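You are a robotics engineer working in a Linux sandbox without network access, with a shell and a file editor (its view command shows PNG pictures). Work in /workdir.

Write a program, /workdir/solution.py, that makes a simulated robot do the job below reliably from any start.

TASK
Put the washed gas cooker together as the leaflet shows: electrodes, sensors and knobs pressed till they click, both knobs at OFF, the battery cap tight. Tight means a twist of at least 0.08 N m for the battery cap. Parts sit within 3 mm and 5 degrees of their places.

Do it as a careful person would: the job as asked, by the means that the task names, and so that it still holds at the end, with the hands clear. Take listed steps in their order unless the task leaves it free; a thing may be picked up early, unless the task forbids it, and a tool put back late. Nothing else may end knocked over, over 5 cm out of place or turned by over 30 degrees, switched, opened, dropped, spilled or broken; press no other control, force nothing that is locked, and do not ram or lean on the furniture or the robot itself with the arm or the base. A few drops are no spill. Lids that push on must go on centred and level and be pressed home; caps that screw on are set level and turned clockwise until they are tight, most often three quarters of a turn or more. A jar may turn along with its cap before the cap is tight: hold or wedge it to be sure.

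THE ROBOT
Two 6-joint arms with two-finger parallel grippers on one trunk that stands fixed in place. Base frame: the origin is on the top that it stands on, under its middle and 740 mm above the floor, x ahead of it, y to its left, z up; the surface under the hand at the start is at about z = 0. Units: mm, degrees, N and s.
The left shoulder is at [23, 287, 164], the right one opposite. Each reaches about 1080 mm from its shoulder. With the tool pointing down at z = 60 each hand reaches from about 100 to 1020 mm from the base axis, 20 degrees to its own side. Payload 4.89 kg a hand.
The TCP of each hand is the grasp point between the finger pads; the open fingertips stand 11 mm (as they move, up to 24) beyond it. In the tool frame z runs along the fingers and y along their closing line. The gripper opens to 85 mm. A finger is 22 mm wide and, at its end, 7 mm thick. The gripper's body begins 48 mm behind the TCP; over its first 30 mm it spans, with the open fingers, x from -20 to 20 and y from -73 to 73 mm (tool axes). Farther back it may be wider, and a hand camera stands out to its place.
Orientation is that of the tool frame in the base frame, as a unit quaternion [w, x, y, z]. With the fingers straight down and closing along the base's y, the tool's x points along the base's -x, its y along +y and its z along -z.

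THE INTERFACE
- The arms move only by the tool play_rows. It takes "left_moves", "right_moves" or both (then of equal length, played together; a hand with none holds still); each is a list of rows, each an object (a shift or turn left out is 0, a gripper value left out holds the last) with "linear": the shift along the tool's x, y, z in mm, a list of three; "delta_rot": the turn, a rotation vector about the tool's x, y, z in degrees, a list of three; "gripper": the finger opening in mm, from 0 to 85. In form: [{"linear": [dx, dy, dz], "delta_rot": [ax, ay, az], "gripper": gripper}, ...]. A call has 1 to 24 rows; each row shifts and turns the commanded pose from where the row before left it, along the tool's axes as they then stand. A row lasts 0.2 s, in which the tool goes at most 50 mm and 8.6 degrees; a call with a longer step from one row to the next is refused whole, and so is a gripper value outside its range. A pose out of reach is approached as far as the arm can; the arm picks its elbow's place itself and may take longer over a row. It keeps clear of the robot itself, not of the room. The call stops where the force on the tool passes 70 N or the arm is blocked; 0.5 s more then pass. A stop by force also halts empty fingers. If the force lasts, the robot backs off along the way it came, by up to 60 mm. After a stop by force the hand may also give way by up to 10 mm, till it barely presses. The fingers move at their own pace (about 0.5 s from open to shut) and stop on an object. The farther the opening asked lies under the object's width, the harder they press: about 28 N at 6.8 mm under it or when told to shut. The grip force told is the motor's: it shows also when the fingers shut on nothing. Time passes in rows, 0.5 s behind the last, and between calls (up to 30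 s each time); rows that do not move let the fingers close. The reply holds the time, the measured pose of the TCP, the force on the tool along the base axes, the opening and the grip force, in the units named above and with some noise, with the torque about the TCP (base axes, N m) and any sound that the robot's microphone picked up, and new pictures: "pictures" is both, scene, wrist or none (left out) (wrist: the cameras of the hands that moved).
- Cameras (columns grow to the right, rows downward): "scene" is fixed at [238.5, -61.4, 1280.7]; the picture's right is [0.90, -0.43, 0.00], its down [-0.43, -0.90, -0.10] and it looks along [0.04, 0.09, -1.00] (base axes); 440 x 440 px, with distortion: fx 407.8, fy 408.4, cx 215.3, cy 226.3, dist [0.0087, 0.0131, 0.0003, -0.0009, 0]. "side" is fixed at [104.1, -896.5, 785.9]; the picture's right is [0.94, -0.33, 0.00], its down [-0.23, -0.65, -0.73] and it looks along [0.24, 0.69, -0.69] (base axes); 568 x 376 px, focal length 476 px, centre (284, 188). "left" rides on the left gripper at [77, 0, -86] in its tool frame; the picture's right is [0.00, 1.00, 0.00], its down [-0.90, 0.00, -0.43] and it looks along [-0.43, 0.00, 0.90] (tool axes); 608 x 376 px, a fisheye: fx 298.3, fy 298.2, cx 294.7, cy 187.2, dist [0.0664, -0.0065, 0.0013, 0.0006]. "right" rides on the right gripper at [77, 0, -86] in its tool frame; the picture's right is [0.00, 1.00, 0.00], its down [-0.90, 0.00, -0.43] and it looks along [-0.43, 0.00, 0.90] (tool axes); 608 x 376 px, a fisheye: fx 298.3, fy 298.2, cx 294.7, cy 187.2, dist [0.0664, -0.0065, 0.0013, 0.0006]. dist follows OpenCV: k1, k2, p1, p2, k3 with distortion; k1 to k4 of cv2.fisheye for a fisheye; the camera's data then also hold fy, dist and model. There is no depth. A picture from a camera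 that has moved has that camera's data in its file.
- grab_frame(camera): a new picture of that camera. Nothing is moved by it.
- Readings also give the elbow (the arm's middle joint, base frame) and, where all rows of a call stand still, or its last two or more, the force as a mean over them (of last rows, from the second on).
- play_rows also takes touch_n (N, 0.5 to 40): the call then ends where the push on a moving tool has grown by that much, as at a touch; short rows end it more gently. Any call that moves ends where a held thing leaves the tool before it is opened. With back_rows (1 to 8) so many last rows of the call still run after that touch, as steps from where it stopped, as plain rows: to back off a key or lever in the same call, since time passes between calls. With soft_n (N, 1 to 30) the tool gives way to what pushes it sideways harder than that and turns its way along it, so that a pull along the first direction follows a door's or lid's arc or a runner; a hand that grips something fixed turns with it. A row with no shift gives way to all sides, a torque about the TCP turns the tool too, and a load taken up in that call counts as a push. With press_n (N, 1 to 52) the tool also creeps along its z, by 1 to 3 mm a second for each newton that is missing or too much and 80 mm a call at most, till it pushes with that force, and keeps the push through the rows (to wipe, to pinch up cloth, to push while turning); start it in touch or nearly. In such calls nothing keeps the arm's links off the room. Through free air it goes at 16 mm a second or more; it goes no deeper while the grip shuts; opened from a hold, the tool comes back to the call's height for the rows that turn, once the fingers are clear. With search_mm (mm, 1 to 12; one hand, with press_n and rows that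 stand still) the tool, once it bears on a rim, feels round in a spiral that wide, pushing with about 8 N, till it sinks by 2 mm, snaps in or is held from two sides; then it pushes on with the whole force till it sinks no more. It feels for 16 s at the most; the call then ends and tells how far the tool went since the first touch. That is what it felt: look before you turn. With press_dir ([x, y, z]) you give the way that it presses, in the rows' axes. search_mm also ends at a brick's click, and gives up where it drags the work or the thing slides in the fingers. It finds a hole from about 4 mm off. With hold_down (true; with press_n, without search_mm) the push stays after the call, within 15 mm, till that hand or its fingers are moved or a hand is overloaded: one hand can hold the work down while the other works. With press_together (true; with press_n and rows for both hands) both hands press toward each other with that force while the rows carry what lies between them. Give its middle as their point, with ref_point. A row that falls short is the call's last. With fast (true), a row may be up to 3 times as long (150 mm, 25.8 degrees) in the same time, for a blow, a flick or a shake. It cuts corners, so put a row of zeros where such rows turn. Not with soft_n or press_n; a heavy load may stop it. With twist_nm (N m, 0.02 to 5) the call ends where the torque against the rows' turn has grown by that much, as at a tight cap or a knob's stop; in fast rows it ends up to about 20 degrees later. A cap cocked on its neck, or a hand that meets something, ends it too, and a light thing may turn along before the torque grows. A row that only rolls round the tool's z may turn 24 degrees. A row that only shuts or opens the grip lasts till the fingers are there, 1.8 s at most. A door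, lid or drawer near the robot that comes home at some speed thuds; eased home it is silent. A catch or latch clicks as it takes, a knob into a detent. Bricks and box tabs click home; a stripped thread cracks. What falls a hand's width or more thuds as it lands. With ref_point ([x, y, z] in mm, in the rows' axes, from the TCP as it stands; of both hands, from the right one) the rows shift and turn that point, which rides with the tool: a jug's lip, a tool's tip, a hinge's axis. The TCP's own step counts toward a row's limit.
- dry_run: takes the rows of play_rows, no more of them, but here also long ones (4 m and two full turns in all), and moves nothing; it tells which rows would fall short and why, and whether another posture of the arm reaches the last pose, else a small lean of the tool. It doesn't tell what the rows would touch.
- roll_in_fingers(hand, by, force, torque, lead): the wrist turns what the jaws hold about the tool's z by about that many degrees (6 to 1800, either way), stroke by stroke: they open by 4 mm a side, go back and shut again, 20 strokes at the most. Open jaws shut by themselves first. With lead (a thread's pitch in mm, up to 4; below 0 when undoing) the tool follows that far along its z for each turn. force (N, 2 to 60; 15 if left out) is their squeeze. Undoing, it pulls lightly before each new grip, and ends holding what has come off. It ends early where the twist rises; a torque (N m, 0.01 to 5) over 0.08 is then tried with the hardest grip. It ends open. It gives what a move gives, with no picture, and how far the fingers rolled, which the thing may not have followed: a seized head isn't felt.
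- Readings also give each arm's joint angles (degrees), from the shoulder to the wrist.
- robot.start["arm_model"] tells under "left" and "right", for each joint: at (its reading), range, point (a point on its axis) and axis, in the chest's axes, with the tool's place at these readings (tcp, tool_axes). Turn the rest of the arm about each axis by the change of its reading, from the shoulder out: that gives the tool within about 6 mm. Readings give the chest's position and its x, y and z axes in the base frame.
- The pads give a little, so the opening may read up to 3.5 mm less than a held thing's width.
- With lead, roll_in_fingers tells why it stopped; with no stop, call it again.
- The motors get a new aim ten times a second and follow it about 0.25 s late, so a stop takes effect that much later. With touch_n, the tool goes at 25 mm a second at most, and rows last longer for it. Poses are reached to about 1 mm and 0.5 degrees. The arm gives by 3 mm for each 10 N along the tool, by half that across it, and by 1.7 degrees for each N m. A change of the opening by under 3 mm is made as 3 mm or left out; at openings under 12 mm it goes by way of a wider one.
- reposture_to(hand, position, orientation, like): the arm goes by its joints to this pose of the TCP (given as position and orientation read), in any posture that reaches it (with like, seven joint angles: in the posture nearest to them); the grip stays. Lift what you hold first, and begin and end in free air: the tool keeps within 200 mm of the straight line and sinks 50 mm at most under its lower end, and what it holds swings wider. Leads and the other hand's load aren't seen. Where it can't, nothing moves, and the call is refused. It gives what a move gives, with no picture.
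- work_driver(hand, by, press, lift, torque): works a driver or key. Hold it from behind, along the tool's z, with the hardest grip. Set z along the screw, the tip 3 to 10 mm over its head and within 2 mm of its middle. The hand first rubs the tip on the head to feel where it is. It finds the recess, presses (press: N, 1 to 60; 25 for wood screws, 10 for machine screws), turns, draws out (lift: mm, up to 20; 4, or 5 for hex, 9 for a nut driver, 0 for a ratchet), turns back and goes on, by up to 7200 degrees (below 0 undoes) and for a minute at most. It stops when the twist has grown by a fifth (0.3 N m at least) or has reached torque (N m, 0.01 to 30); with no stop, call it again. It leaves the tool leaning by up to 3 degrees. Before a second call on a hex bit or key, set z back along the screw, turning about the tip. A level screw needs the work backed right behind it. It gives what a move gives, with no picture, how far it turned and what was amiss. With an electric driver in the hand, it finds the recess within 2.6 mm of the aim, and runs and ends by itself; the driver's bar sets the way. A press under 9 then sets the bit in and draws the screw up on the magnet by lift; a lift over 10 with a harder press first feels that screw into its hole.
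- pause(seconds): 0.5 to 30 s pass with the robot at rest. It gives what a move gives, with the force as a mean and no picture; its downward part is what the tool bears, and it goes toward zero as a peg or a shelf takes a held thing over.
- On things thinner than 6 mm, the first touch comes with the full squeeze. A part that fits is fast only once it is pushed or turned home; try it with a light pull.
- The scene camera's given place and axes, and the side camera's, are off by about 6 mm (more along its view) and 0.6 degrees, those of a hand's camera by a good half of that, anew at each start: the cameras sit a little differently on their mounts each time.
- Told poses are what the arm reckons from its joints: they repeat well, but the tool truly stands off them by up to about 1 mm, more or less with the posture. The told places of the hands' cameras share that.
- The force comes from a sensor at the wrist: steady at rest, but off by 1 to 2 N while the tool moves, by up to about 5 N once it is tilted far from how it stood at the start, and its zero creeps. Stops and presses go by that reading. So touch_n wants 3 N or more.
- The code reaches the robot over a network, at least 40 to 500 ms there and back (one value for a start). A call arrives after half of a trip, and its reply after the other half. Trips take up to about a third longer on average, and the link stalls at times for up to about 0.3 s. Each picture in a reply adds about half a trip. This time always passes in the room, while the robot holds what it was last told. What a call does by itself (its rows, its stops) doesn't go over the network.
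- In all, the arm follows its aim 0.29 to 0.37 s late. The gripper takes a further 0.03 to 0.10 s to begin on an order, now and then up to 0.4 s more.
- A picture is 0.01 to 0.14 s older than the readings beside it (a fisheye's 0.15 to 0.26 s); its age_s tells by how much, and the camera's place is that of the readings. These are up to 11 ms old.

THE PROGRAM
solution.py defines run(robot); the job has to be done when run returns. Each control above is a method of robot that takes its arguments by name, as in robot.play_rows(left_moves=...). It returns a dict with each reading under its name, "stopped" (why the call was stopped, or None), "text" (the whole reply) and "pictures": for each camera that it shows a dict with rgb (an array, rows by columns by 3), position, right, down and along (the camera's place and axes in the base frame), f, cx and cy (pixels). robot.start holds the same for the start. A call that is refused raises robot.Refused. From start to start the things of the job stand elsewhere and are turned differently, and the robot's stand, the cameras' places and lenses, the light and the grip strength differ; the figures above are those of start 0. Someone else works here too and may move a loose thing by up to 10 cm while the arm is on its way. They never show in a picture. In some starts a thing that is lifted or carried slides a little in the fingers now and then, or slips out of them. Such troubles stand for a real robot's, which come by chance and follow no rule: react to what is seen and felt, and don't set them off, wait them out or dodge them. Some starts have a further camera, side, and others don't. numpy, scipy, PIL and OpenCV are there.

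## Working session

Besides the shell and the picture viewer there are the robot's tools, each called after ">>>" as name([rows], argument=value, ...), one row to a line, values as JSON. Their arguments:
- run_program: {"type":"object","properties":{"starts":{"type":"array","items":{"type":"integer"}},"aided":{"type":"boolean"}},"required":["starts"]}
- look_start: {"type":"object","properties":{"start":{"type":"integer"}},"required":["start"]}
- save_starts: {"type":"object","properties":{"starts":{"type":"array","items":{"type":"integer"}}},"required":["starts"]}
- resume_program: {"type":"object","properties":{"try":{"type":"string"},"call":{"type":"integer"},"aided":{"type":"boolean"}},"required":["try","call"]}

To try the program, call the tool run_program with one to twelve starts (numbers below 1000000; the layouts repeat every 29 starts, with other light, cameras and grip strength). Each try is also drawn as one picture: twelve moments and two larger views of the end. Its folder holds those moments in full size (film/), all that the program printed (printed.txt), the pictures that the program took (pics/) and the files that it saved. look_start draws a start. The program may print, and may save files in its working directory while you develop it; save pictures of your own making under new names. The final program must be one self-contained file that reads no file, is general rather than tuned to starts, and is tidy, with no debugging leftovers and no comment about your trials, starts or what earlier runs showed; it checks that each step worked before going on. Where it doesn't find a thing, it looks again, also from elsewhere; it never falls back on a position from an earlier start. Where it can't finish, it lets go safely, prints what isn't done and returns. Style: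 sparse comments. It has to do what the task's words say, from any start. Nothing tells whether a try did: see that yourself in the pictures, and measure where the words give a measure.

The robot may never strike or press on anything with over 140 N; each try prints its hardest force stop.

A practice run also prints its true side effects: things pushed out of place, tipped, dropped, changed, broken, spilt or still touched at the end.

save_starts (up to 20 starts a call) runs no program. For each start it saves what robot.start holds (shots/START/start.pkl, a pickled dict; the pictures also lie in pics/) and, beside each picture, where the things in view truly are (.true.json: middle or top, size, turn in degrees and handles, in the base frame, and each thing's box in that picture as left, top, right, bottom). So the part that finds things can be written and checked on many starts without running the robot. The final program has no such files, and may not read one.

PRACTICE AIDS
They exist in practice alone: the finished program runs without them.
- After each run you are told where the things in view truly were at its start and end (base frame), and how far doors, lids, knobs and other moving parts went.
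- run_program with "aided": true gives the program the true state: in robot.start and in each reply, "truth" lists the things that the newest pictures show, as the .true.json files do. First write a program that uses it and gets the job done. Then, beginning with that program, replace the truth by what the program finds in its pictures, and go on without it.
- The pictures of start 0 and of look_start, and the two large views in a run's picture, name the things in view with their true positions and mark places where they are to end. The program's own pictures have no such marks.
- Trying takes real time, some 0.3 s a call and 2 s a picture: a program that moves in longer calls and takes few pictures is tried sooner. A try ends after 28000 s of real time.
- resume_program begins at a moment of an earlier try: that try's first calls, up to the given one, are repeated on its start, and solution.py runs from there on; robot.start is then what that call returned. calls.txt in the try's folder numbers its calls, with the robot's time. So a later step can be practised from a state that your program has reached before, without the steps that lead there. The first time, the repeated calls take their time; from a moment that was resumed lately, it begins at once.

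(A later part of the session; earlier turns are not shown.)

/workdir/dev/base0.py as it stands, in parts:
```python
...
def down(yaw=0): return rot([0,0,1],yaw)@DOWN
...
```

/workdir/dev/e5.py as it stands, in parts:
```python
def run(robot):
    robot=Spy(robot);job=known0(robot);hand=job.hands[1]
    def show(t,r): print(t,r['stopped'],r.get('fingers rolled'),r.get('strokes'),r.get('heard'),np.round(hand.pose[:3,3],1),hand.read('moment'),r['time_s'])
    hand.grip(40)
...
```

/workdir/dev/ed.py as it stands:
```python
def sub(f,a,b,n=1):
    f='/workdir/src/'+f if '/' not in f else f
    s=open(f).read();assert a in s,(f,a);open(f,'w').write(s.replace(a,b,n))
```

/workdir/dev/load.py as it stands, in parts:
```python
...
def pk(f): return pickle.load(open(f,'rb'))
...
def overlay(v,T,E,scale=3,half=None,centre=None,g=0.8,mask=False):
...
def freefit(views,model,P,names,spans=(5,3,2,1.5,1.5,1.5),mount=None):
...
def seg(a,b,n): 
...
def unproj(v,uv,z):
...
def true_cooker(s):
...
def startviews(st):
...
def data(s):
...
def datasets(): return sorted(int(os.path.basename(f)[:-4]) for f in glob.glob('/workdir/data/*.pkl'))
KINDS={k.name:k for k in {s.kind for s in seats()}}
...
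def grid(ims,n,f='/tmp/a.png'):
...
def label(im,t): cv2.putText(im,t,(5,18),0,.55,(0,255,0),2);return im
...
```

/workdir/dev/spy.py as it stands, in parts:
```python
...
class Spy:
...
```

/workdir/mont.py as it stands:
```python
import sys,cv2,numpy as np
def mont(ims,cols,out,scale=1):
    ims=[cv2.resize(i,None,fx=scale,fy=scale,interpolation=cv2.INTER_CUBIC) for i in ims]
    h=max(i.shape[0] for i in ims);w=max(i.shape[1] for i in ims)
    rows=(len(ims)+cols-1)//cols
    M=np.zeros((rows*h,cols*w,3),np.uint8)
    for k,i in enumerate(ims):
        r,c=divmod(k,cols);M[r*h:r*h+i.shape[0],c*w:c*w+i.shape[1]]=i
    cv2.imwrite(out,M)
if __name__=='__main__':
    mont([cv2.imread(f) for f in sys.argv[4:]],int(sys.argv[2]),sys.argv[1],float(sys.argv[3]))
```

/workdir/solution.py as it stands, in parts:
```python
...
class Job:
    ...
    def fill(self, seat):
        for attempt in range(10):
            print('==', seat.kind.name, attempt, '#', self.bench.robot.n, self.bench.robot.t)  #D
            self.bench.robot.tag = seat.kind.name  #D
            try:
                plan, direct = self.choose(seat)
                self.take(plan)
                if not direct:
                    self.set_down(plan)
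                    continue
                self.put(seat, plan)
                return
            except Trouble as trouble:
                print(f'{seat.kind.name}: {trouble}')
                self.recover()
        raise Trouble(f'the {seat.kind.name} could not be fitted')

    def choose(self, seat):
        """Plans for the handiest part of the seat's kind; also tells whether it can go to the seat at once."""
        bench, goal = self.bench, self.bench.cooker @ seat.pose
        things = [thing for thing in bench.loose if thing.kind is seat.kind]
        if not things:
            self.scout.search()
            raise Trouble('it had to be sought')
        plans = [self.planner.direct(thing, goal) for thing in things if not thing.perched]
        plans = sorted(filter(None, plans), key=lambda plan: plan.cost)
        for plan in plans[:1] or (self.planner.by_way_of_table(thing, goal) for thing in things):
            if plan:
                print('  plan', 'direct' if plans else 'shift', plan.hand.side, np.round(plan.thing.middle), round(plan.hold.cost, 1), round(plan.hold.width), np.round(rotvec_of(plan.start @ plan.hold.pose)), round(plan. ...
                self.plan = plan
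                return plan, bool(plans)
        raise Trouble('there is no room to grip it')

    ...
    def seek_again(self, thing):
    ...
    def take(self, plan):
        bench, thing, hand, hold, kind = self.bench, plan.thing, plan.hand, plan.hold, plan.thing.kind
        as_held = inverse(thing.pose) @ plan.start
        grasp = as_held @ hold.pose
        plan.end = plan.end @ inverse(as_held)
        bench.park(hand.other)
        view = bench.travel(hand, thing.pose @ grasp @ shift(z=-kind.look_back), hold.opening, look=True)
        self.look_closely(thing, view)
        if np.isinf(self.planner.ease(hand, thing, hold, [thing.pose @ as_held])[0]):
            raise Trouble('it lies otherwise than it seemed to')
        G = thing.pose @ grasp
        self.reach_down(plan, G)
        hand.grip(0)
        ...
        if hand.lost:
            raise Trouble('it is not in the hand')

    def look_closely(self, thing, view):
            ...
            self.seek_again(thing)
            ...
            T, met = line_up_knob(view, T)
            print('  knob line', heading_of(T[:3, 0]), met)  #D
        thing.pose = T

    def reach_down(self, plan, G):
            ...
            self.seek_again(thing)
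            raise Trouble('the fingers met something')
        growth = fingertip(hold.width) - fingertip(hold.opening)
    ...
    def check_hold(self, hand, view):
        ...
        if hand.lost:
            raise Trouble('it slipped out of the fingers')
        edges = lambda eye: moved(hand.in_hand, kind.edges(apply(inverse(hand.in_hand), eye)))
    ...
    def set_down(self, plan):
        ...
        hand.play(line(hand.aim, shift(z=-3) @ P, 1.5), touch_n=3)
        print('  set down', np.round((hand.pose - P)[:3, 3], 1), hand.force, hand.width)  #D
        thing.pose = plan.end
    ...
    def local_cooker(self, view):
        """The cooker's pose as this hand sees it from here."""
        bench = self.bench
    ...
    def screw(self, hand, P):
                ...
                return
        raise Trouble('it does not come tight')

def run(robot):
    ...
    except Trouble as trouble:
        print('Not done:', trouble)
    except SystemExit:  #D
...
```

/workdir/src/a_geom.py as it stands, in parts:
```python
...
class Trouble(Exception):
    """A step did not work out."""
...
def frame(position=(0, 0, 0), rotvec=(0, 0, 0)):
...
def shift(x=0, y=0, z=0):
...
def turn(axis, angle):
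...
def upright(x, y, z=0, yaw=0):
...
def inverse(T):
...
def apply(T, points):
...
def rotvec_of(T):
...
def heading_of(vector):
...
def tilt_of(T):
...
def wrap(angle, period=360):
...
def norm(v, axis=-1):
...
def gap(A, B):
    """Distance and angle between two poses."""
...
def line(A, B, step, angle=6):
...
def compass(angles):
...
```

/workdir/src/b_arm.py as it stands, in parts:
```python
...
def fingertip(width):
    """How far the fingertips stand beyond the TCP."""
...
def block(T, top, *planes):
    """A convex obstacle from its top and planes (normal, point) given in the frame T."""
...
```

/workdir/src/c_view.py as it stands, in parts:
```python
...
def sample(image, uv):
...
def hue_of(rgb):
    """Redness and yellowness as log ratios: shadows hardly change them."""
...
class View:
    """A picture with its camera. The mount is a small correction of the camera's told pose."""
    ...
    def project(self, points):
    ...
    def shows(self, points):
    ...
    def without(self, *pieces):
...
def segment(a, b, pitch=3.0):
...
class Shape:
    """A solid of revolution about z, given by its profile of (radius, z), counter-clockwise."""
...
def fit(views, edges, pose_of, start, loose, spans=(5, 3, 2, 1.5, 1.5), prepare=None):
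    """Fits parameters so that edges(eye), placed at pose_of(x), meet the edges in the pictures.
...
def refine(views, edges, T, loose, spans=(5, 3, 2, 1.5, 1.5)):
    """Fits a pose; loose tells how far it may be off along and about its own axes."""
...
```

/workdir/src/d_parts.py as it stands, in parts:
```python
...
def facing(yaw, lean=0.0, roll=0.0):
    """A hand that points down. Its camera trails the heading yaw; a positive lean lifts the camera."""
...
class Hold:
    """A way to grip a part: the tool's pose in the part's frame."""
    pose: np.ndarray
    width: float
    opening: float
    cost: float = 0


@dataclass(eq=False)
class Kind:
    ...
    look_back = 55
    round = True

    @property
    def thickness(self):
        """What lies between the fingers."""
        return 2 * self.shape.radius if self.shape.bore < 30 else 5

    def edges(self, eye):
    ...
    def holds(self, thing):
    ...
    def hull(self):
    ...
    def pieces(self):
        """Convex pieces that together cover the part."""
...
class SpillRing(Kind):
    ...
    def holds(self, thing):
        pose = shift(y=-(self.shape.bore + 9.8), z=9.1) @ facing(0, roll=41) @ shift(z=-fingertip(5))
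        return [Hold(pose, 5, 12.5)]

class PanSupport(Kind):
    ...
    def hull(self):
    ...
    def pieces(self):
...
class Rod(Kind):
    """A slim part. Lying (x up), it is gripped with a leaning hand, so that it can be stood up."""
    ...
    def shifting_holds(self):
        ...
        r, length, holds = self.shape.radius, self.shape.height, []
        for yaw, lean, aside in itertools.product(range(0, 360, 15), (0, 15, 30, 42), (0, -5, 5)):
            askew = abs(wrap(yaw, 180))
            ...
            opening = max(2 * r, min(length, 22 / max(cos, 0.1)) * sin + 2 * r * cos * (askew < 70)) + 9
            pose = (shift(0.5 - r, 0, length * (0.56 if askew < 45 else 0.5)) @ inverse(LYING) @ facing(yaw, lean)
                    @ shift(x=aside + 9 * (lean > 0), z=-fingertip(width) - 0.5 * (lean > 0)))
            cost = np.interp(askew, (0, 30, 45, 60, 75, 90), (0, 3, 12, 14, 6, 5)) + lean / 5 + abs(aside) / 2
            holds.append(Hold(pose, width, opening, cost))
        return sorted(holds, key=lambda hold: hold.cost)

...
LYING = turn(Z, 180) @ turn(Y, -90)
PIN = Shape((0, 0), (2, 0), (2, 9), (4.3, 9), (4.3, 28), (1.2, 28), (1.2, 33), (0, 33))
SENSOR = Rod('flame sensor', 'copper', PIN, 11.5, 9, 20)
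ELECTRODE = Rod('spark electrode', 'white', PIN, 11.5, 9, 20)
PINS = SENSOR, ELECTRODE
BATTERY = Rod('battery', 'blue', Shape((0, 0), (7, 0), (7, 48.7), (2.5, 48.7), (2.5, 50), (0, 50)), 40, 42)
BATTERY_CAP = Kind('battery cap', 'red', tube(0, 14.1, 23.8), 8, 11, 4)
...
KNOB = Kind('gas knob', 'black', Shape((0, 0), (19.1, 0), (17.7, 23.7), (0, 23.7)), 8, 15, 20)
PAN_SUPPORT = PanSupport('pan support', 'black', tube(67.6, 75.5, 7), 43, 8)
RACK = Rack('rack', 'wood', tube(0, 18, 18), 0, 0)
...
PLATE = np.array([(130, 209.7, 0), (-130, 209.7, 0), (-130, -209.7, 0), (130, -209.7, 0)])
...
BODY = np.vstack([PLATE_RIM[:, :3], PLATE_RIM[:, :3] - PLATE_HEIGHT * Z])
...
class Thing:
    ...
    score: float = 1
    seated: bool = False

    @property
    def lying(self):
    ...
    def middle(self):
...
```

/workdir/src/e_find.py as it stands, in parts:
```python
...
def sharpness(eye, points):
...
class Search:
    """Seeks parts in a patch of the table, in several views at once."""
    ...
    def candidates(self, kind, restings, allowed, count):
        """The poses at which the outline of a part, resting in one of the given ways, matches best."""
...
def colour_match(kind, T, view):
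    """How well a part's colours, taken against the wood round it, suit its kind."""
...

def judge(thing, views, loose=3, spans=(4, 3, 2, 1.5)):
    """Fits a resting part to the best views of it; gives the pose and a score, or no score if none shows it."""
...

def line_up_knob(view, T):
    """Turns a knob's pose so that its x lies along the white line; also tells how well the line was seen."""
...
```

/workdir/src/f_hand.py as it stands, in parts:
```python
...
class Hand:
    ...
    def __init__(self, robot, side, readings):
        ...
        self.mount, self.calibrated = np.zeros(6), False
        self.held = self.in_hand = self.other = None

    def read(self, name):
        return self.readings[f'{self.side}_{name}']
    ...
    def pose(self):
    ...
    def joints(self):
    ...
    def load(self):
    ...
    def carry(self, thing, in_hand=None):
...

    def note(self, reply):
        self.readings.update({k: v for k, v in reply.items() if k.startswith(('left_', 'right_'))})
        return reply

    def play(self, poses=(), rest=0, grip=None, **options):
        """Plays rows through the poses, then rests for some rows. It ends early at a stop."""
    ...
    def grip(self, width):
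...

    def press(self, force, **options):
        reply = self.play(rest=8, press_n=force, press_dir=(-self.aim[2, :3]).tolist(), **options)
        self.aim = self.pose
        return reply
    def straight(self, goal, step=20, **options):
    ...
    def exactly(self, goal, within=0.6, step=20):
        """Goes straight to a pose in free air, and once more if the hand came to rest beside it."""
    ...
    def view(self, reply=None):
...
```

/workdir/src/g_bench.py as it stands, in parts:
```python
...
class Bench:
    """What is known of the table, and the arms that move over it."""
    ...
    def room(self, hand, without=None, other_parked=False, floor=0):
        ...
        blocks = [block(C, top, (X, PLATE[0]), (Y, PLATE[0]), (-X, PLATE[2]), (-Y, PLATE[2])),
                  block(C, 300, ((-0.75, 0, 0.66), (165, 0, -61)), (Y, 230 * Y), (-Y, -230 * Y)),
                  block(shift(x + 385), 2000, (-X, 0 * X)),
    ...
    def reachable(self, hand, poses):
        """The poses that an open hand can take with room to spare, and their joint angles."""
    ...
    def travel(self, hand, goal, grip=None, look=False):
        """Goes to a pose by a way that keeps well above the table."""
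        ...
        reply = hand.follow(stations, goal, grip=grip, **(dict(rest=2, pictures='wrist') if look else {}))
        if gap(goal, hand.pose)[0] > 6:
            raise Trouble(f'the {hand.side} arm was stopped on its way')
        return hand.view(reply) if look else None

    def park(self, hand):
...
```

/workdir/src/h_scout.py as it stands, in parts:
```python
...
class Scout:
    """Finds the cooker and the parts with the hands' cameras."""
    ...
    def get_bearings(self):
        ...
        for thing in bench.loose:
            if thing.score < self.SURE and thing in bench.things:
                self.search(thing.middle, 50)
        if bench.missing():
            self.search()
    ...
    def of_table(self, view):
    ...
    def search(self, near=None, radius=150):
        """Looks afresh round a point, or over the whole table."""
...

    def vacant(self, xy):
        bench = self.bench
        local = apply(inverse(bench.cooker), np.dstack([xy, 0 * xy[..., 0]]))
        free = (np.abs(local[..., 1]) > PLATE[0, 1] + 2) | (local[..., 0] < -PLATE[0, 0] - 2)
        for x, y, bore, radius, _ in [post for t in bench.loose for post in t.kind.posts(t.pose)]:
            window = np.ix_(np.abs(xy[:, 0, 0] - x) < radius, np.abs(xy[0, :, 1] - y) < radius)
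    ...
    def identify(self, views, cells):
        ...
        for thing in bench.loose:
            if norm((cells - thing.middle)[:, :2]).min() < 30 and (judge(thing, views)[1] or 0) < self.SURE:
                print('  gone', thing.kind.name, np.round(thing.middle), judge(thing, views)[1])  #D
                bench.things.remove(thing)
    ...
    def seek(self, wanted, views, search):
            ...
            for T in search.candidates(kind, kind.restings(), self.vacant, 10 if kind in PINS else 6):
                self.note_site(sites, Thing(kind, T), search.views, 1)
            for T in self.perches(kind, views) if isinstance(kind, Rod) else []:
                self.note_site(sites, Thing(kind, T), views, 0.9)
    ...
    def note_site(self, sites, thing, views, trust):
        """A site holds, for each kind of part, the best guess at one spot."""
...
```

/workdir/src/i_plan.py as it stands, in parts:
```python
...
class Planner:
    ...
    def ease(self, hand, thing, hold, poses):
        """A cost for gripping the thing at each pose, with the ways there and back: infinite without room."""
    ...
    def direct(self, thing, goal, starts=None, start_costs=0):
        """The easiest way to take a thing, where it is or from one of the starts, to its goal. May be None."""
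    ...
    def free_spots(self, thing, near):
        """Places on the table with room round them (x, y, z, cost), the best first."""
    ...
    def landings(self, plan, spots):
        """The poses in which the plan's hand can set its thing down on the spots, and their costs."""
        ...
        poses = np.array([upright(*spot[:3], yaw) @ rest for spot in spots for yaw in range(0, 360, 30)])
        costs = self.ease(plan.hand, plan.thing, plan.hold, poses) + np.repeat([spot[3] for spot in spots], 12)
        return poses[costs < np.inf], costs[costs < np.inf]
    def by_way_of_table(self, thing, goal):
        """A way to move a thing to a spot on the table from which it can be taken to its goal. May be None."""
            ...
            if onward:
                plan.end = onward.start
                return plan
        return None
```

```bash
cd /workdir && python3 - <<'E'
exec(open('dev/ed.py').read())
sub('d_parts.py','''PIN = Shape((0, 0), (2, 0), (2, 9), (4.3, 9), (4.3, 28), (1.2, 28), (1.2, 33), (0, 33))
SENSOR = Rod('flame sensor', 'copper', PIN, 11.5, 9, 20)
ELECTRODE = Rod('spark electrode', 'white', PIN, 11.5, 9, 20)
PINS = SENSOR, ELECTRODE
''','''PINS = SENSOR, ELECTRODE = [
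    Rod(name, colour, Shape((0, 0), (2.1, 0), (2.1, 9), (4.4, 9), (4.4, 28), (tip, 28), (tip, 33), (0, 33)), 12.5, 9, 24)
    for name, colour, tip in (('flame sensor', 'copper', 1.8), ('spark electrode', 'white', 1.2))]
''')
E
cat > /tmp/q.py <<'E'
exec(open('/workdir/dev/load.py').read())
def stem(view,T):
    spots=np.array([[(0,y,z) for y in np.arange(-6,6.1,.75)] for z in (0.8,1.6,2.4,3.2)])
    rgb=sample(view.rgb,view.project(apply(T,spots))).mean(0)
    tones=np.column_stack([hue_of(rgb)*3,np.log(rgb.mean(1)+10)*1])
    side=np.linspace(tones[:3].mean(0),tones[-3:].mean(0),len(tones))
    return norm(tones-side)[6:11].mean()
res=[]
for s in datasets():
    C,V=data(s);V=[v.without(apply(C,BODY)) for v in V];th=[Thing(KINDS.get(n,RACK),T) for n,T in pk(f'data/things{s}.pk')]
    for t in th:
        if t.kind in PINS and t.lying and t.middle[0]<400:
            t.pose,_=judge(t,V)
            for v in V:
                e=v.eye-t.middle
                if norm(e[:2])<.6*e[2] and v.shows(apply(t.pose,t.kind.hull())).all():
                    T,sc=judge(t,[v]);a,b=judge.last[0]
                    if sc>.3: res.append((s,t.kind.name,a-b,stem(v,t.pose),stem(v,t.pose@t.kind.reversal)))
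r=np.array([x[2:] for x in res]);print(len(r),'met wrong',(r[:,0]<0).sum(),np.percentile(r[:,0],[2,10,50]),'stem wrong',(r[:,1]<r[:,2]).sum(),np.percentile(np.log(r[:,1]/r[:,2]),[2,10,50]))
print([(x[0],x[1],np.round(x[2:],2).tolist()) for x in res if x[3]<1.3*x[4]])
E
python3 /tmp/q.py
```

```text
90 met wrong 8 [-0.09489202  0.00588509  0.11084445] stem wrong 8 [-1.2451036   0.26495825  1.80564606]
[(1, 'flame sensor', [0.08, 0.2, 0.22]), (3, 'flame sensor', [0.13, 0.15, 0.23]), (3, 'spark electrode', [0.15, 0.13, 0.11]), (6, 'flame sensor', [-0.06, 0.05, 0.58]), (6, 'flame sensor', [-0.1, 0.08, 0.27]), (13, 'flame sensor', [-0.02, 0.08, 0.29]), (13, 'flame sensor', [-0.09, 0.13, 0.24]), (13, 'flame sensor', [0.06, 0.16, 0.19]), (20, 'flame sensor', [0.02, 0.1, 0.31])]
```

```bash
cd /workdir && python3 - <<'E'
exec(open('dev/ed.py').read())
s=open('src/e_find.py').read();a=s.index('def judge');b=s.index('def line_up_knob')
s=s[:a]+'''def stem_contrast(view, T):
    """How much the end of a lying pin's stem stands out. Its other end is shorter, and would leave this spot bare."""
    spots = np.array([[(0, y, z) for y in np.arange(-6, 6.1, 0.75)] for z in (0.8, 1.6, 2.4, 3.2)])
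    rgb = sample(view.rgb, view.project(apply(T, spots))).mean(0)
    tones = np.column_stack([3 * hue_of(rgb), np.log(rgb.mean(1) + 10)])
    return norm(tones - np.linspace(tones[:3].mean(0), tones[-3:].mean(0), len(tones)))[6:11].mean()


def judge(thing, views, spans=(4, 3, 2, 1.5)):
    """Fits a resting part to the best views of it; gives the pose and a score, or no score if none shows it."""
    kind, T = thing.kind, thing.pose
    probes = apply(T, kind.hull())
    worth = [sharpness(v.eye, thing.middle) * max(v.shows(probes).mean() - 0.4, 0) for v in views]
    views = [views[i] for i in np.argsort(worth)[:-4:-1] if worth[i] > 0.3 * max(worth)]
    if not views:
        return T, None
    middle, results = shift(*thing.middle), []
    for start in [T, T @ kind.reversal] if thing.lying else [T]:
        def pose_of(x):
            return middle @ upright(x[0], x[1], 0, x[2]) @ inverse(middle) @ start

        x, met, _ = fit(views, thing.edges, pose_of, np.zeros(3),
                        (3, 3, 8 if thing.lying or not kind.round else 0.001), spans)
        colours = [colour_match(kind, pose_of(x), view) for view in views]
        score = met * ((max(colours) + np.mean(colours)) / 2) ** 0.5
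        stem = np.mean([stem_contrast(view, pose_of(x)) for view in views]) if kind in PINS else 0
        results.append((score + stem, pose_of(x), score))
    judge.last = [r[0] for r in results], met, colours  #D
    return max(results, key=lambda result: result[0])[1:]


'''+s[b:]
open('src/e_find.py','w').write(s)
E
cat > /tmp/q.py <<'E'
exec(open('/workdir/dev/load.py').read())
# leaflet plane
ims=[]
for s in (0,2,4,8,12,20):
    C,V=data(s)
    cand=[(v.shows(apply(C,[[170,-150,-55],[170,150,-55],[260,0,50],[300,0,90]])).sum()*100-norm(v.eye-apply(C,[100,0,200])),i) for i,v in enumerate(V)]
    st=pk(f'shots/{s}/start.pkl');v=View(st['pictures']['side']) if 'side' in st['pictures'] else None
    if v is None: continue
    E=np.vstack([segment((165,y,-61),(165+.66*300,y,-61+.75*300),12) for y in(-230,230)]+[segment((165,-230,-61),(165,230,-61),12)])
    ims.append(label(cv2.rotate(overlay(v,C,E,scale=3,half=(85,85)),cv2.ROTATE_180),str(s)))
grid(ims,3)
E
rm -f /tmp/a.png; python3 /tmp/q.py
```

```text
(no output)
```

View /tmp/a.png

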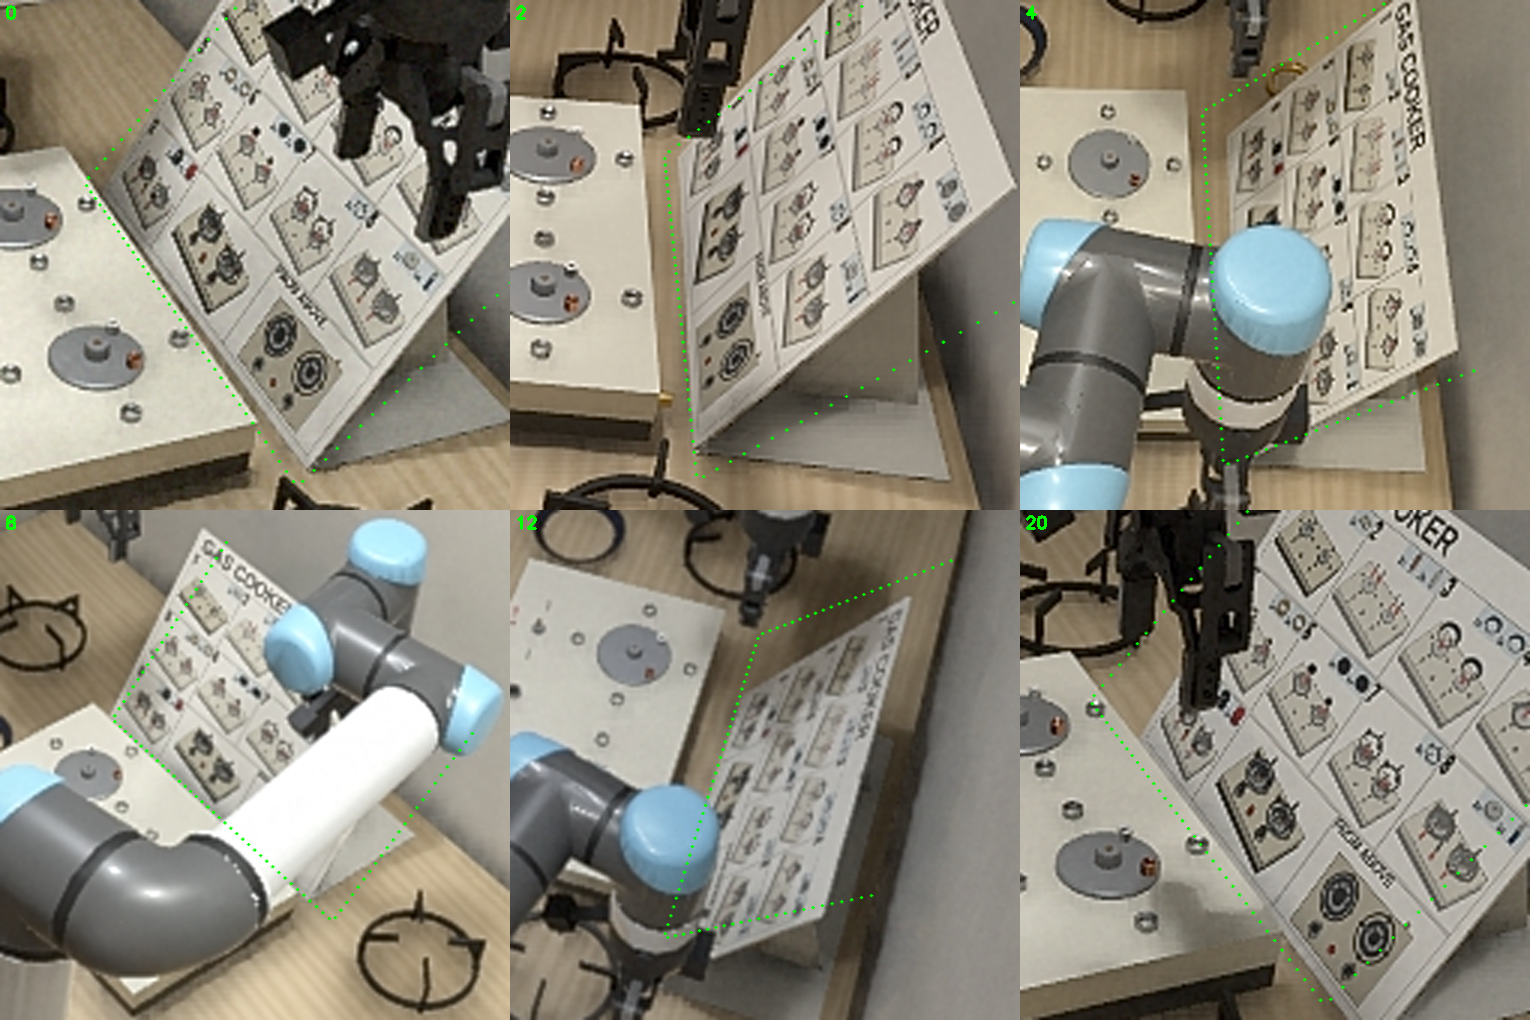

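```bash
cd /workdir && cat > /tmp/q.py <<'E'
exec(open('/workdir/dev/load.py').read())
from scipy.optimize import least_squares
def pix(s,crop,off):
    C,V=data(s);v=View(pk(f'shots/{s}/start.pkl')['pictures']['side'])
    E=np.vstack([segment((165,y,-61),(165+.66*300,y,-61+.75*300),12) for y in(-230,230)]+[segment((165,-230,-61),(165,230,-61),12)])
    c=np.round(v.project(apply(C,E[:,:3])).mean(0));return C,v,[(np.array(p)-off)/3+c-85 for p in crop]
for s,off,br,tr in((2,(510,0),(697,450),(1016,188)),(12,(510,510),(712,958),(822,918))):
    C,v,(a,b)=pix(s,(br,tr),off);p=unproj(v,a,0);t=least_squares(lambda q:v.project(np.array([q[0],p[1],q[1]]))-b,[750,200]).x
    print(s,C[:2,3],'bottom right',p,'top x,z',t)
def model(P,eye):
    a=np.array([P['x'],P['y'],0]);u=np.array([P['dx'],0,P['h']]);w=P['w']*Y
    return np.vstack([seg(a-w,a+w,30),seg(a+u-w,a+u+w,30),seg(a-w,a-w+u,30),seg(a+w,a+w+u,30)])
for s in (0,2,4,8,12,20,6,10):
    C=true_cooker(s);V=startviews(pk(f'shots/{s}/start.pkl'));P=dict(x=630,y=C[1,3],w=200,dx=150,h=300)
    print(s,C[:2,3].round(),end=' ');freefit(V,model,P,list(P),spans=(25,20,15,10,7,5,3,2))
E
python3 /tmp/q.py
```

```text
2 [448.75250208 193.5624857 ] bottom right [623.2149039    0.82934074] top x,z [774.80677796 261.32561855]
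12 [437.23081944  -1.13259867] bottom right [ 663.43342251 -237.84740556] top x,z [760.83577475 160.59613294]
0 [447.  11.] met 0.53 rms 0.31 x=615.50 y=-1.83 w=210.41 dx=167.95 h=280.09
2 [449. 194.] met 0.57 rms 0.33 x=622.83 y=200.30 w=211.77 dx=145.06 h=272.25
4 [437.   8.] met 0.77 rms 0.3 x=622.36 y=-8.94 w=210.91 dx=148.07 h=273.04
8 [436.  64.] met 0.66 rms 0.34 x=612.15 y=78.65 w=208.55 dx=134.04 h=266.15
12 [438.   0.] met 0.41 rms 0.38 x=631.02 y=-17.31 w=167.39 dx=126.97 h=267.54
20 [447. 204.] met 0.55 rms 0.25 x=615.11 y=185.62 w=163.65 dx=161.99 h=263.21
6 [ 438. -100.] met 0.64 rms 0.31 x=617.42 y=-108.40 w=208.85 dx=143.05 h=262.81
10 [ 448. -105.] met 0.64 rms 0.27 x=619.09 y=-97.52 w=208.64 dx=150.24 h=271.15
```

```bash
cd /workdir && python3 - <<'E'
exec(open('dev/ed.py').read())
sub('g_bench.py','block(C, 300, ((-0.75, 0, 0.66), (165, 0, -61)), (Y, 230 * Y), (-Y, -230 * Y)),','block(shift(x + 158, y), 290, ((-0.88, 0, 0.47), 0 * X), (Y, 235 * Y), (-Y, -235 * Y)),')
sub('g_bench.py','''        if gap(goal, hand.pose)[0] > 6:
            raise Trouble(f'the {hand.side} arm was stopped on its way')
''','''        if not reply['stopped'] and 6 < gap(goal, hand.pose)[0] < 15:
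            reply = hand.straight(goal, rest=2)
        if gap(goal, hand.pose)[0] > 8:
            raise Trouble(f'the {hand.side} arm was stopped on its way')
''')
sub('d_parts.py','''    """A way to grip a part: the tool's pose in the part's frame."""
    pose: np.ndarray
    width: float
    opening: float
    cost: float = 0
''','''    """A way to grip a part: the tool's pose in the part's frame. Shutting may twist the part to the pose shut."""
    pose: np.ndarray
    width: float
    opening: float
    cost: float = 0
    shut: np.ndarray = None

    @property
    def carrying(self):
        return self if self.shut is None else Hold(self.shut, self.width, self.width + 12)
''')
sub('d_parts.py','''(0, 15, 30, 42), (0, -5, 5)):''','''(0, 15, 30, 42, -15, -30), (0, -5, 5)):''')
sub('d_parts.py','''            pose = (shift(0.5 - r, 0, length * (0.56 if askew < 45 else 0.5)) @ inverse(LYING) @ facing(yaw, lean)
                    @ shift(x=aside + 9 * (lean > 0), z=-fingertip(width) - 0.5 * (lean > 0)))
            cost = np.interp(askew, (0, 30, 45, 60, 75, 90), (0, 3, 12, 14, 6, 5)) + lean / 5 + abs(aside) / 2
            holds.append(Hold(pose, width, opening, cost))
''','''            pose, shut = (shift(0.5 - r, 0, length * (0.56 if askew < 45 else 0.5)) @ inverse(LYING) @ facing(a, lean)
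                          @ shift(x=aside + 9 * np.sign(lean), z=-fingertip(width) - 0.9 * bool(lean))
                          for a in (yaw, yaw - wrap(yaw, 180) * (askew <= 45)))
            cost = np.interp(askew, (0, 30, 45, 60, 75, 90), (0, 3, 12, 14, 6, 5)) + abs(lean) / 5 + abs(aside) / 2
            holds.append(Hold(pose, width, opening, cost, shut))
''')
sub('i_plan.py','self.ease(plan.hand, plan.thing, plan.hold, poses) + np.repeat([spot[3] for spot in spots], 12)','self.ease(plan.hand, plan.thing, plan.hold.carrying, poses) + np.repeat([s[3] for s in spots], 12)')
sub('i_plan.py','''                plan.end = onward.start
''','''                plan.end, plan.cost, plan.direct = onward.start, plan.cost + onward.cost, False
''')
sub('i_plan.py','''    cost: float

''','''    cost: float
    direct: bool = True

''')
sub('d_parts.py','''        pose = shift(y=-(self.shape.bore + 9.8), z=9.1) @ facing(0, roll=41) @ shift(z=-fingertip(5))
        return [Hold(pose, 5, 12.5)]''','''        pose = shift(y=-(self.shape.bore + 9.8), z=9.1) @ facing(0, roll=41) @ shift(z=-fingertip(5))
        return [Hold(pose, 5, 12.5), Hold(pose @ turn(Z, 180), 5, 12.5, 1)]''')
sub('h_scout.py','''            if norm((cells - thing.middle)[:, :2]).min() < 30 and (judge(thing, views)[1] or 0) < self.SURE:
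''','''            if norm((cells - thing.middle)[:, :2]).min() < 30 and (judge(thing, views)[1] or 1) < 0.15:
''')
sub('h_scout.py','''            if thing.score < self.SURE and thing in bench.things:
                self.search(thing.middle, 50)
''','''            if thing.score < self.SURE and thing in bench.things:
                self.seek_again(thing, 50)
''')
sub('h_scout.py','''    def vacant(self, xy):
        bench = self.bench
        local = apply(inverse(bench.cooker), np.dstack([xy, 0 * xy[..., 0]]))
        free = (np.abs(local[..., 1]) > PLATE[0, 1] + 2) | (local[..., 0] < -PLATE[0, 0] - 2)
''','''    def seek_again(self, thing, radius=150):
        self.bench.things.remove(thing)
        self.search(thing.middle, radius)

    def look_down_on(self, hand, point, T):
        """A picture from right above a point, taken with the hand as near to the pose T as may be."""
        options = self.bench.reachable(hand, [
            shift(*point + compass(yaw) * 60 + height * Z) @ facing(yaw, lean) for height in (65, 100, 140)
            for yaw in range(0, 360, 20) for lean in (0, -20)])
        if not options:
            return None
        costs = [np.abs(q - hand.arm.joints(T)).max() + 2 * P[2, 3] - 500 * (P[2, 2] < -0.99) for P, q in options]
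        return self.bench.travel(hand, options[np.argmin(costs)][0], look=True)

    def spot(self, thing, view):
        """Where a picture shows a lying part that may have rolled or turned a little; and how well."""
        kind, middle = thing.kind, thing.middle
        restings = [shift(z=middle[2] - kind.shape.radius) @ T for T in kind.restings()[:24]]
        poses = Search([view], middle[:2] - 60, middle[:2] + 60).candidates(
            kind, restings, lambda xy: norm(xy - middle[:2]) < 12, 1)
        return max((judge(Thing(kind, T), [view]) for T in [thing.pose] + poses), key=lambda found: found[1] or 0)

    def vacant(self, xy):
        bench = self.bench
        local = apply(inverse(bench.cooker), np.dstack([xy, 0 * xy[..., 0]]))
        free = (np.abs(local[..., 1]) > PLATE[0, 1] + 2) | (local[..., 0] < -PLATE[0, 0] - 2)
        free &= np.abs(xy[..., 1] - bench.cooker[1, 3]) < 595
''')
sub('h_scout.py','''                self.note_site(sites, Thing(kind, T), search.views, 1)
''','''                self.note_site(sites, Thing(kind, T), search.views, 0.7 if kind is BATTERY and tilt_of(T) > 45 else 1)
''')
sub('f_hand.py','''    def press(self, force, **options):
        reply = self.play(rest=8,''','''    def press(self, force, **options):
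        """Presses straight down."""
        reply = self.play(rest=8,''')
sub('f_hand.py','''        self.held = self.in_hand = self.other = None
''','''        self.held = self.in_hand = self.other = None
        self.clicked = False
''')
sub('f_hand.py','''    def note(self, reply):
''','''    def note(self, reply):
        self.clicked |= any(sound in reply.get('heard', '') for sound in ('snap', 'click'))
''')
sub('d_parts.py','''    round = True

''','''    round = True

    @property
    def clicks(self):
        return self.push >= 20

''')
E
cat > src/j_job.py <<'E'


# ---------------------------------------------------------------- the job

class Job:
    def __init__(self, robot):
        self.bench = Bench(robot)
        self.scout, self.planner = Scout(self.bench), Planner(self.bench)
        self.plan = None

    def assemble(self):
        self.scout.get_bearings()
        for seat in self.bench.seats:
            self.fill(seat)

    def fill(self, seat):
        for attempt in range(12):
            self.bench.robot.mark(self, seat, attempt)  #D
            try:
                self.recover()
                self.plan = self.choose(seat)
                self.take()
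                if self.plan.direct:
                    return self.put(seat)
                self.set_down()
            except Trouble as trouble:
                print(f'{seat.kind.name}: {trouble}')
        raise Trouble(f'the {seat.kind.name} could not be fitted')

    def choose(self, seat):
        """Plans for the handiest part of the seat's kind."""
        goal = self.bench.cooker @ seat.pose
        things = [thing for thing in self.bench.loose if thing.kind is seat.kind]
        if not things:
            self.scout.search()
            raise Trouble('it had to be sought')
        plans = list(filter(None, (self.planner.direct(thing, goal) for thing in things if not thing.perched)))
        if all(plan.cost > 36 for plan in plans):
            plans += filter(None, (self.planner.by_way_of_table(thing, goal) for thing in things))
        if not plans:
            raise Trouble('there is no room to grip it')
        plan = min(plans, key=lambda plan: plan.cost + 12 * (not plan.direct))
        print('  plan', 'direct' if plan.direct else 'shift', plan.hand.side, np.round(plan.thing.middle), round(plan.hold.cost, 1), round(plan.hold.width), np.round(rotvec_of(plan.start @ plan.hold.pose)), round(plan.cost, 1), np.round(plan.end[:3, 3]))  #D
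        return plan

    def recover(self):
        """Empties the hands after a step that failed."""
        for hand in self.bench.hands:
            thing = hand.held
            if thing and hand.lost:
                thing.pose = hand.pose @ hand.in_hand
                hand.carry(None)
                print('  LOST at', np.round(thing.middle))  #D
                self.scout.seek_again(thing)
            elif thing:
                poses, costs = self.planner.landings(self.plan, self.planner.free_spots(thing, hand.pose[:3, 3]))
                if not len(poses):
                    raise Trouble('there is no room to put it down')
                self.plan.end = poses[costs.argmin()] @ inverse(self.plan.hold.carrying.pose.T.T @ np.eye(4)) @ np.eye(4)
                self.plan.end = poses[costs.argmin()]
                self.set_down()

    # ------------------------------------------------------------ taking a part

    def take(self):
        plan = self.plan
        thing, hand, hold, kind = plan.thing, plan.hand, plan.hold, plan.thing.kind
        thing.pose = plan.start
        self.bench.park(hand.other)
        self.look_closely()
        G = thing.pose @ hold.pose
        self.reach_down(G)
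        hand.grip(0)
        print('  shut', np.round((inverse(G) @ hand.pose)[:3, 3], 1), hand.force, hand.width)  #D
        hand.carry(thing, shift(*-(inverse(G) @ hand.pose)[:3, 3] * [1, 0, 1]) @ inverse(hold.carrying.pose))
        hand.straight(shift(z=8) @ hand.aim, 4)
        hand.straight(shift(z=42) @ hand.aim, 14)
        print('  lifted', hand.force, hand.width)  #D
        if hand.lost:
            raise Trouble('it is not in the hand')

    def look_closely(self):
        """Measures where the part is, and leaves the open hand before it."""
        thing, hand, hold = self.plan.thing, self.plan.hand, self.plan.hold
        kind, back = thing.kind, hold.pose @ shift(z=-thing.kind.look_back)
        view = thing.lying and self.scout.look_down_on(hand, thing.middle, thing.pose @ back)
        view = self.scout.of_table(view or self.bench.travel(hand, thing.pose @ back, hold.opening, look=True))
        if thing.lying:
            T, met = self.scout.spot(thing, view)
        else:
            T, met, _ = refine([view], thing.edges, thing.pose, (3, 3, 0, 0, 0, 10 * (kind is PAN_SUPPORT)),
                               (8, 5, 3, 2, 1.5, 1.5))
        print('  look', np.round(T[:3, 3], 1), np.round(gap(T, thing.pose), 1), met and round(met, 2), np.round(judge.last[0], 2) if thing.lying else '', thing.doubted)  #D
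        if (met or 0) > (0.3 if thing.lying else 0.4):
            thing.pose = T
        elif not thing.doubted:
            self.scout.seek_again(thing)
            for other in self.bench.loose:
                other.doubted |= other.kind is kind and norm(other.middle - thing.middle) < 4
            raise Trouble('it is not seen where it was')
        if kind is KNOB:
            self.read_knob(view)
        if gap(thing.pose, self.plan.start)[1] > 20 and thing.lying or np.isinf(
                self.planner.ease(hand, thing, hold, [thing.pose])[0]):
            raise Trouble('it lies otherwise than it seemed to')
        if thing.lying:
            self.bench.travel(hand, thing.pose @ back, hold.opening)

    def read_knob(self, view):
        """Finds the line on the knob, and the way the hand has to stand to set it to OFF."""
        plan, thing = self.plan, self.plan.thing
        T, seen = line_up_knob(view, thing.pose)
        twist = heading_of((inverse(thing.pose) @ T)[:3, 0])
        print('  knob line', heading_of(T[:3, 0]), twist, seen)  #D
        if abs(wrap(twist + plan.keying)) > 12:
            thing.pose, thing.lined_up = T, seen > 0.5
            raise Trouble('its line points elsewhere than it seemed to')
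        plan.end = plan.end @ turn(Z, -wrap(twist + plan.keying))

    def reach_down(self, G):
        thing, hand, hold = self.plan.thing, self.plan.hand, self.plan.hold
        if thing.lying:
            hand.straight(shift(z=14) @ G, 12)
            hand.play(line(hand.aim, shift(z=-4) @ G, 1.2), touch_n=3)
        else:
            hand.straight(G @ shift(z=-min(thing.kind.shape.height + 8, 30)))
            hand.play(line(hand.aim, G, 5), touch_n=5)
        print('  at', np.round((inverse(G) @ hand.pose)[:3, 3], 1), hand.force)  #D
        if gap(G, hand.pose)[0] > 4.5:
            hand.straight(G @ shift(z=-thing.kind.look_back))
            self.scout.seek_again(thing)
            raise Trouble('the fingers met something')
        growth = fingertip(hold.width) - fingertip(hold.opening)
        if thing.lying and growth > 0.8:
            hand.play([hand.aim @ shift(z=-growth)])

    def check_hold(self, view):
        """Measures how the part sits in the fingers: it may have slid down in them."""
        hand, kind = self.plan.hand, self.plan.thing.kind
        if hand.lost:
            raise Trouble('it slipped out of the fingers')
        T = hand.pose @ hand.in_hand
        slid, met_slid, _ = refine([view], kind.edges, T, (0.5, 0.5, 4, 0, 0, 0), (10, 7, 5, 3, 2, 1.5))
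        firm, met, _ = refine([view], kind.edges, T, (0.8, 0.8, 0.5, 0, 0, 2 * (kind is PAN_SUPPORT)))
        print('  in hand', np.round((inverse(hand.pose) @ firm - hand.in_hand)[:3, 3], 1), round(met, 2), 'slid', np.round((inverse(T) @ slid)[:3, 3], 1), round(met_slid, 2), hand.width)  #D
        if kind in PINS or met_slid > met + 0.1 and slid[2, 3] < T[2, 3]:
            firm, met = slid, met_slid
        if met > 0.4:
            hand.in_hand = inverse(hand.pose) @ firm

    def set_down(self):
        hand, thing = self.plan.hand, self.plan.thing
        P = self.plan.end @ inverse(hand.in_hand)
        self.bench.travel(hand, shift(z=45) @ P)
        if hand.lost:
            raise Trouble('it slipped out of the fingers')
        hand.straight(shift(z=thing.kind.shape.radius * thing.lying + 8) @ P, 12)
        hand.play(line(hand.aim, shift(z=-3) @ P, 1.5), touch_n=3)
        print('  set down', np.round((hand.pose - P)[:3, 3], 1), hand.force, hand.width)  #D
        thing.pose, thing.doubted = self.plan.end, False
        hand.carry(None)
        hand.grip(hand.width + 12)
        hand.straight(hand.aim @ shift(z=-55))

    # ------------------------------------------------------------ fitting a part

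    def local_cooker(self, view):
        """The cooker's pose as this hand sees it from here."""
        bench = self.bench
        view = view.without(*[apply(t.pose, piece) for t in bench.things if t.seated for piece in t.kind.pieces()])
        C, met, seen = refine([view], cooker_edges, bench.cooker, (1, 1, 0.5, 0.05, 0.05, 0.2), (3, 2, 1.5, 1.5))
        print('  cooker', np.round((C - bench.cooker)[:3, 3], 1), np.round(rotvec_of(inverse(bench.cooker) @ C), 2), round(met, 2), round(seen, 2))  #D
        return C

    def put(self, seat):
        bench, hand, kind, thing = self.bench, self.plan.hand, seat.kind, self.plan.thing
        place = inverse(bench.cooker) @ self.plan.end
        for _ in range(3):
            view = bench.travel(hand, shift(z=kind.entry + 22) @ self.plan.end @ inverse(hand.in_hand), look=True)
            self.check_hold(view)
            C = self.local_cooker(view.without(*[apply(hand.pose @ hand.in_hand, piece) for piece in kind.pieces()]))
            if self.lower(C @ place):
                break
            hand.straight(shift(z=kind.entry + 15) @ hand.aim, 6)
        else:
            raise Trouble('it does not go home')
        if kind is BATTERY_CAP:
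            self.screw()
        thing.pose, thing.seated, seat.thing = bench.cooker @ seat.pose, True, thing
        hand.carry(None)
        hand.grip(self.plan.hold.opening)
        view = hand.view(hand.straight(hand.aim @ shift(z=-kind.look_back), rest=2, pictures='wrist'))
        C = self.local_cooker(view)
        T, met, seen = refine([view], kind.edges, C @ seat.pose, (2, 2, 2, 3, 3, 5 * (kind is PAN_SUPPORT)))
        if kind is KNOB: T = line_up_knob(view, T)[0]  #D
        D = inverse(C @ seat.pose) @ T
        print('  seated', np.round(D[:3, 3], 1), np.round(rotvec_of(D), 1), round(met, 2), round(seen, 2))  #D

    def lower(self, goal):
        """Lowers the held part into its seat and presses it; tells whether it went home."""
        hand, kind = self.plan.hand, self.plan.thing.kind

        def short():
            return (hand.pose @ hand.in_hand)[2, 3] - goal[2, 3]

        def say(what): print('  ' + what, np.round((hand.pose @ hand.in_hand - goal)[:3, 3], 1), hand.force, hand.width, hand.clicked)  #D
        P = goal @ inverse(hand.in_hand)
        hand.exactly(shift(z=kind.entry + 4) @ P, step=10)
        hand.clicked = False
        hand.play(line(hand.aim, shift(z=-4) @ P, 2 if kind.entry < 20 else 4), touch_n=4)
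        say('down')  #D
        if short() > 3 and kind in PINS:
            hand.press(kind.push, search_mm=4)
        else:
            hand.press(kind.push)
        say('pressed')  #D
        if hand.lost:
            raise Trouble('it slipped out of the fingers')
        if hand.clicked and kind.clicks:
            return True
        allowed = 8.5 if kind is BATTERY_CAP else 3
        if short() > allowed:
            self.check_hold(hand.view())
        if short() > allowed and kind not in PINS:
            hand.press(max(kind.push, 9), search_mm=3)
            say('searched')  #D
        if not kind.clicks:
            return short() < allowed
        for _ in range(2):
            if not hand.clicked and short() < 5.5:
                self.press_again()
                say('again')  #D
        return hand.clicked

    def press_again(self):
        """Takes a new grip a little higher up and presses harder."""
        hand = self.plan.hand
        hand.grip(self.plan.hold.opening)
        hand.straight(shift(z=3) @ hand.pose)
        hand.in_hand = inverse(hand.pose) @ shift(z=-3) @ hand.pose @ hand.in_hand
        hand.grip(0)
        hand.press(33)

    def screw(self):
        hand = self.plan.hand
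        for _ in range(6):
            reply = hand.note(self.bench.robot.roll_in_fingers(hand=hand.side, by=720, force=15, torque=0.18, lead=1.5))
            hand.aim = hand.pose
            print('  rolled', np.round(hand.pose[2, 3], 1), reply.get('fingers rolled'), reply['stopped'])  #D
            if reply['stopped'] and abs(reply['fingers rolled']) < 15:
                return
        raise Trouble('it does not come tight')


def run(robot):
    robot = Spy(robot)  #D
    job = Job(robot)
    try:
        job.assemble()
    except Trouble as trouble:
        print('Not done:', trouble)
    except SystemExit:  #D
        pass  #D
    robot.finish(job)  #D
E
python3 - <<'E'
exec(open('dev/ed.py').read())
sub('j_job.py','''                self.plan.end = poses[costs.argmin()] @ inverse(self.plan.hold.carrying.pose.T.T @ np.eye(4)) @ np.eye(4)
''','')
sub('d_parts.py',"    seated: bool = False\n","    seated: bool = False\n    doubted: bool = False\n")
sub('j_job.py','''        thing.pose = plan.start
        self.bench.park(hand.other)
        self.look_closely()
        G = thing.pose @ hold.pose
''','''        self.bench.park(hand.other)
        self.look_closely()
        G = thing.pose @ hold.pose
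''')
E
sed -n '/def direct/,/return best/p' src/i_plan.py | head -3
```

```text
    def direct(self, thing, goal, starts=None, start_costs=0):
        """The easiest way to take a thing, where it is or from one of the starts, to its goal. May be None."""
        kind, best = thing.kind, None
```

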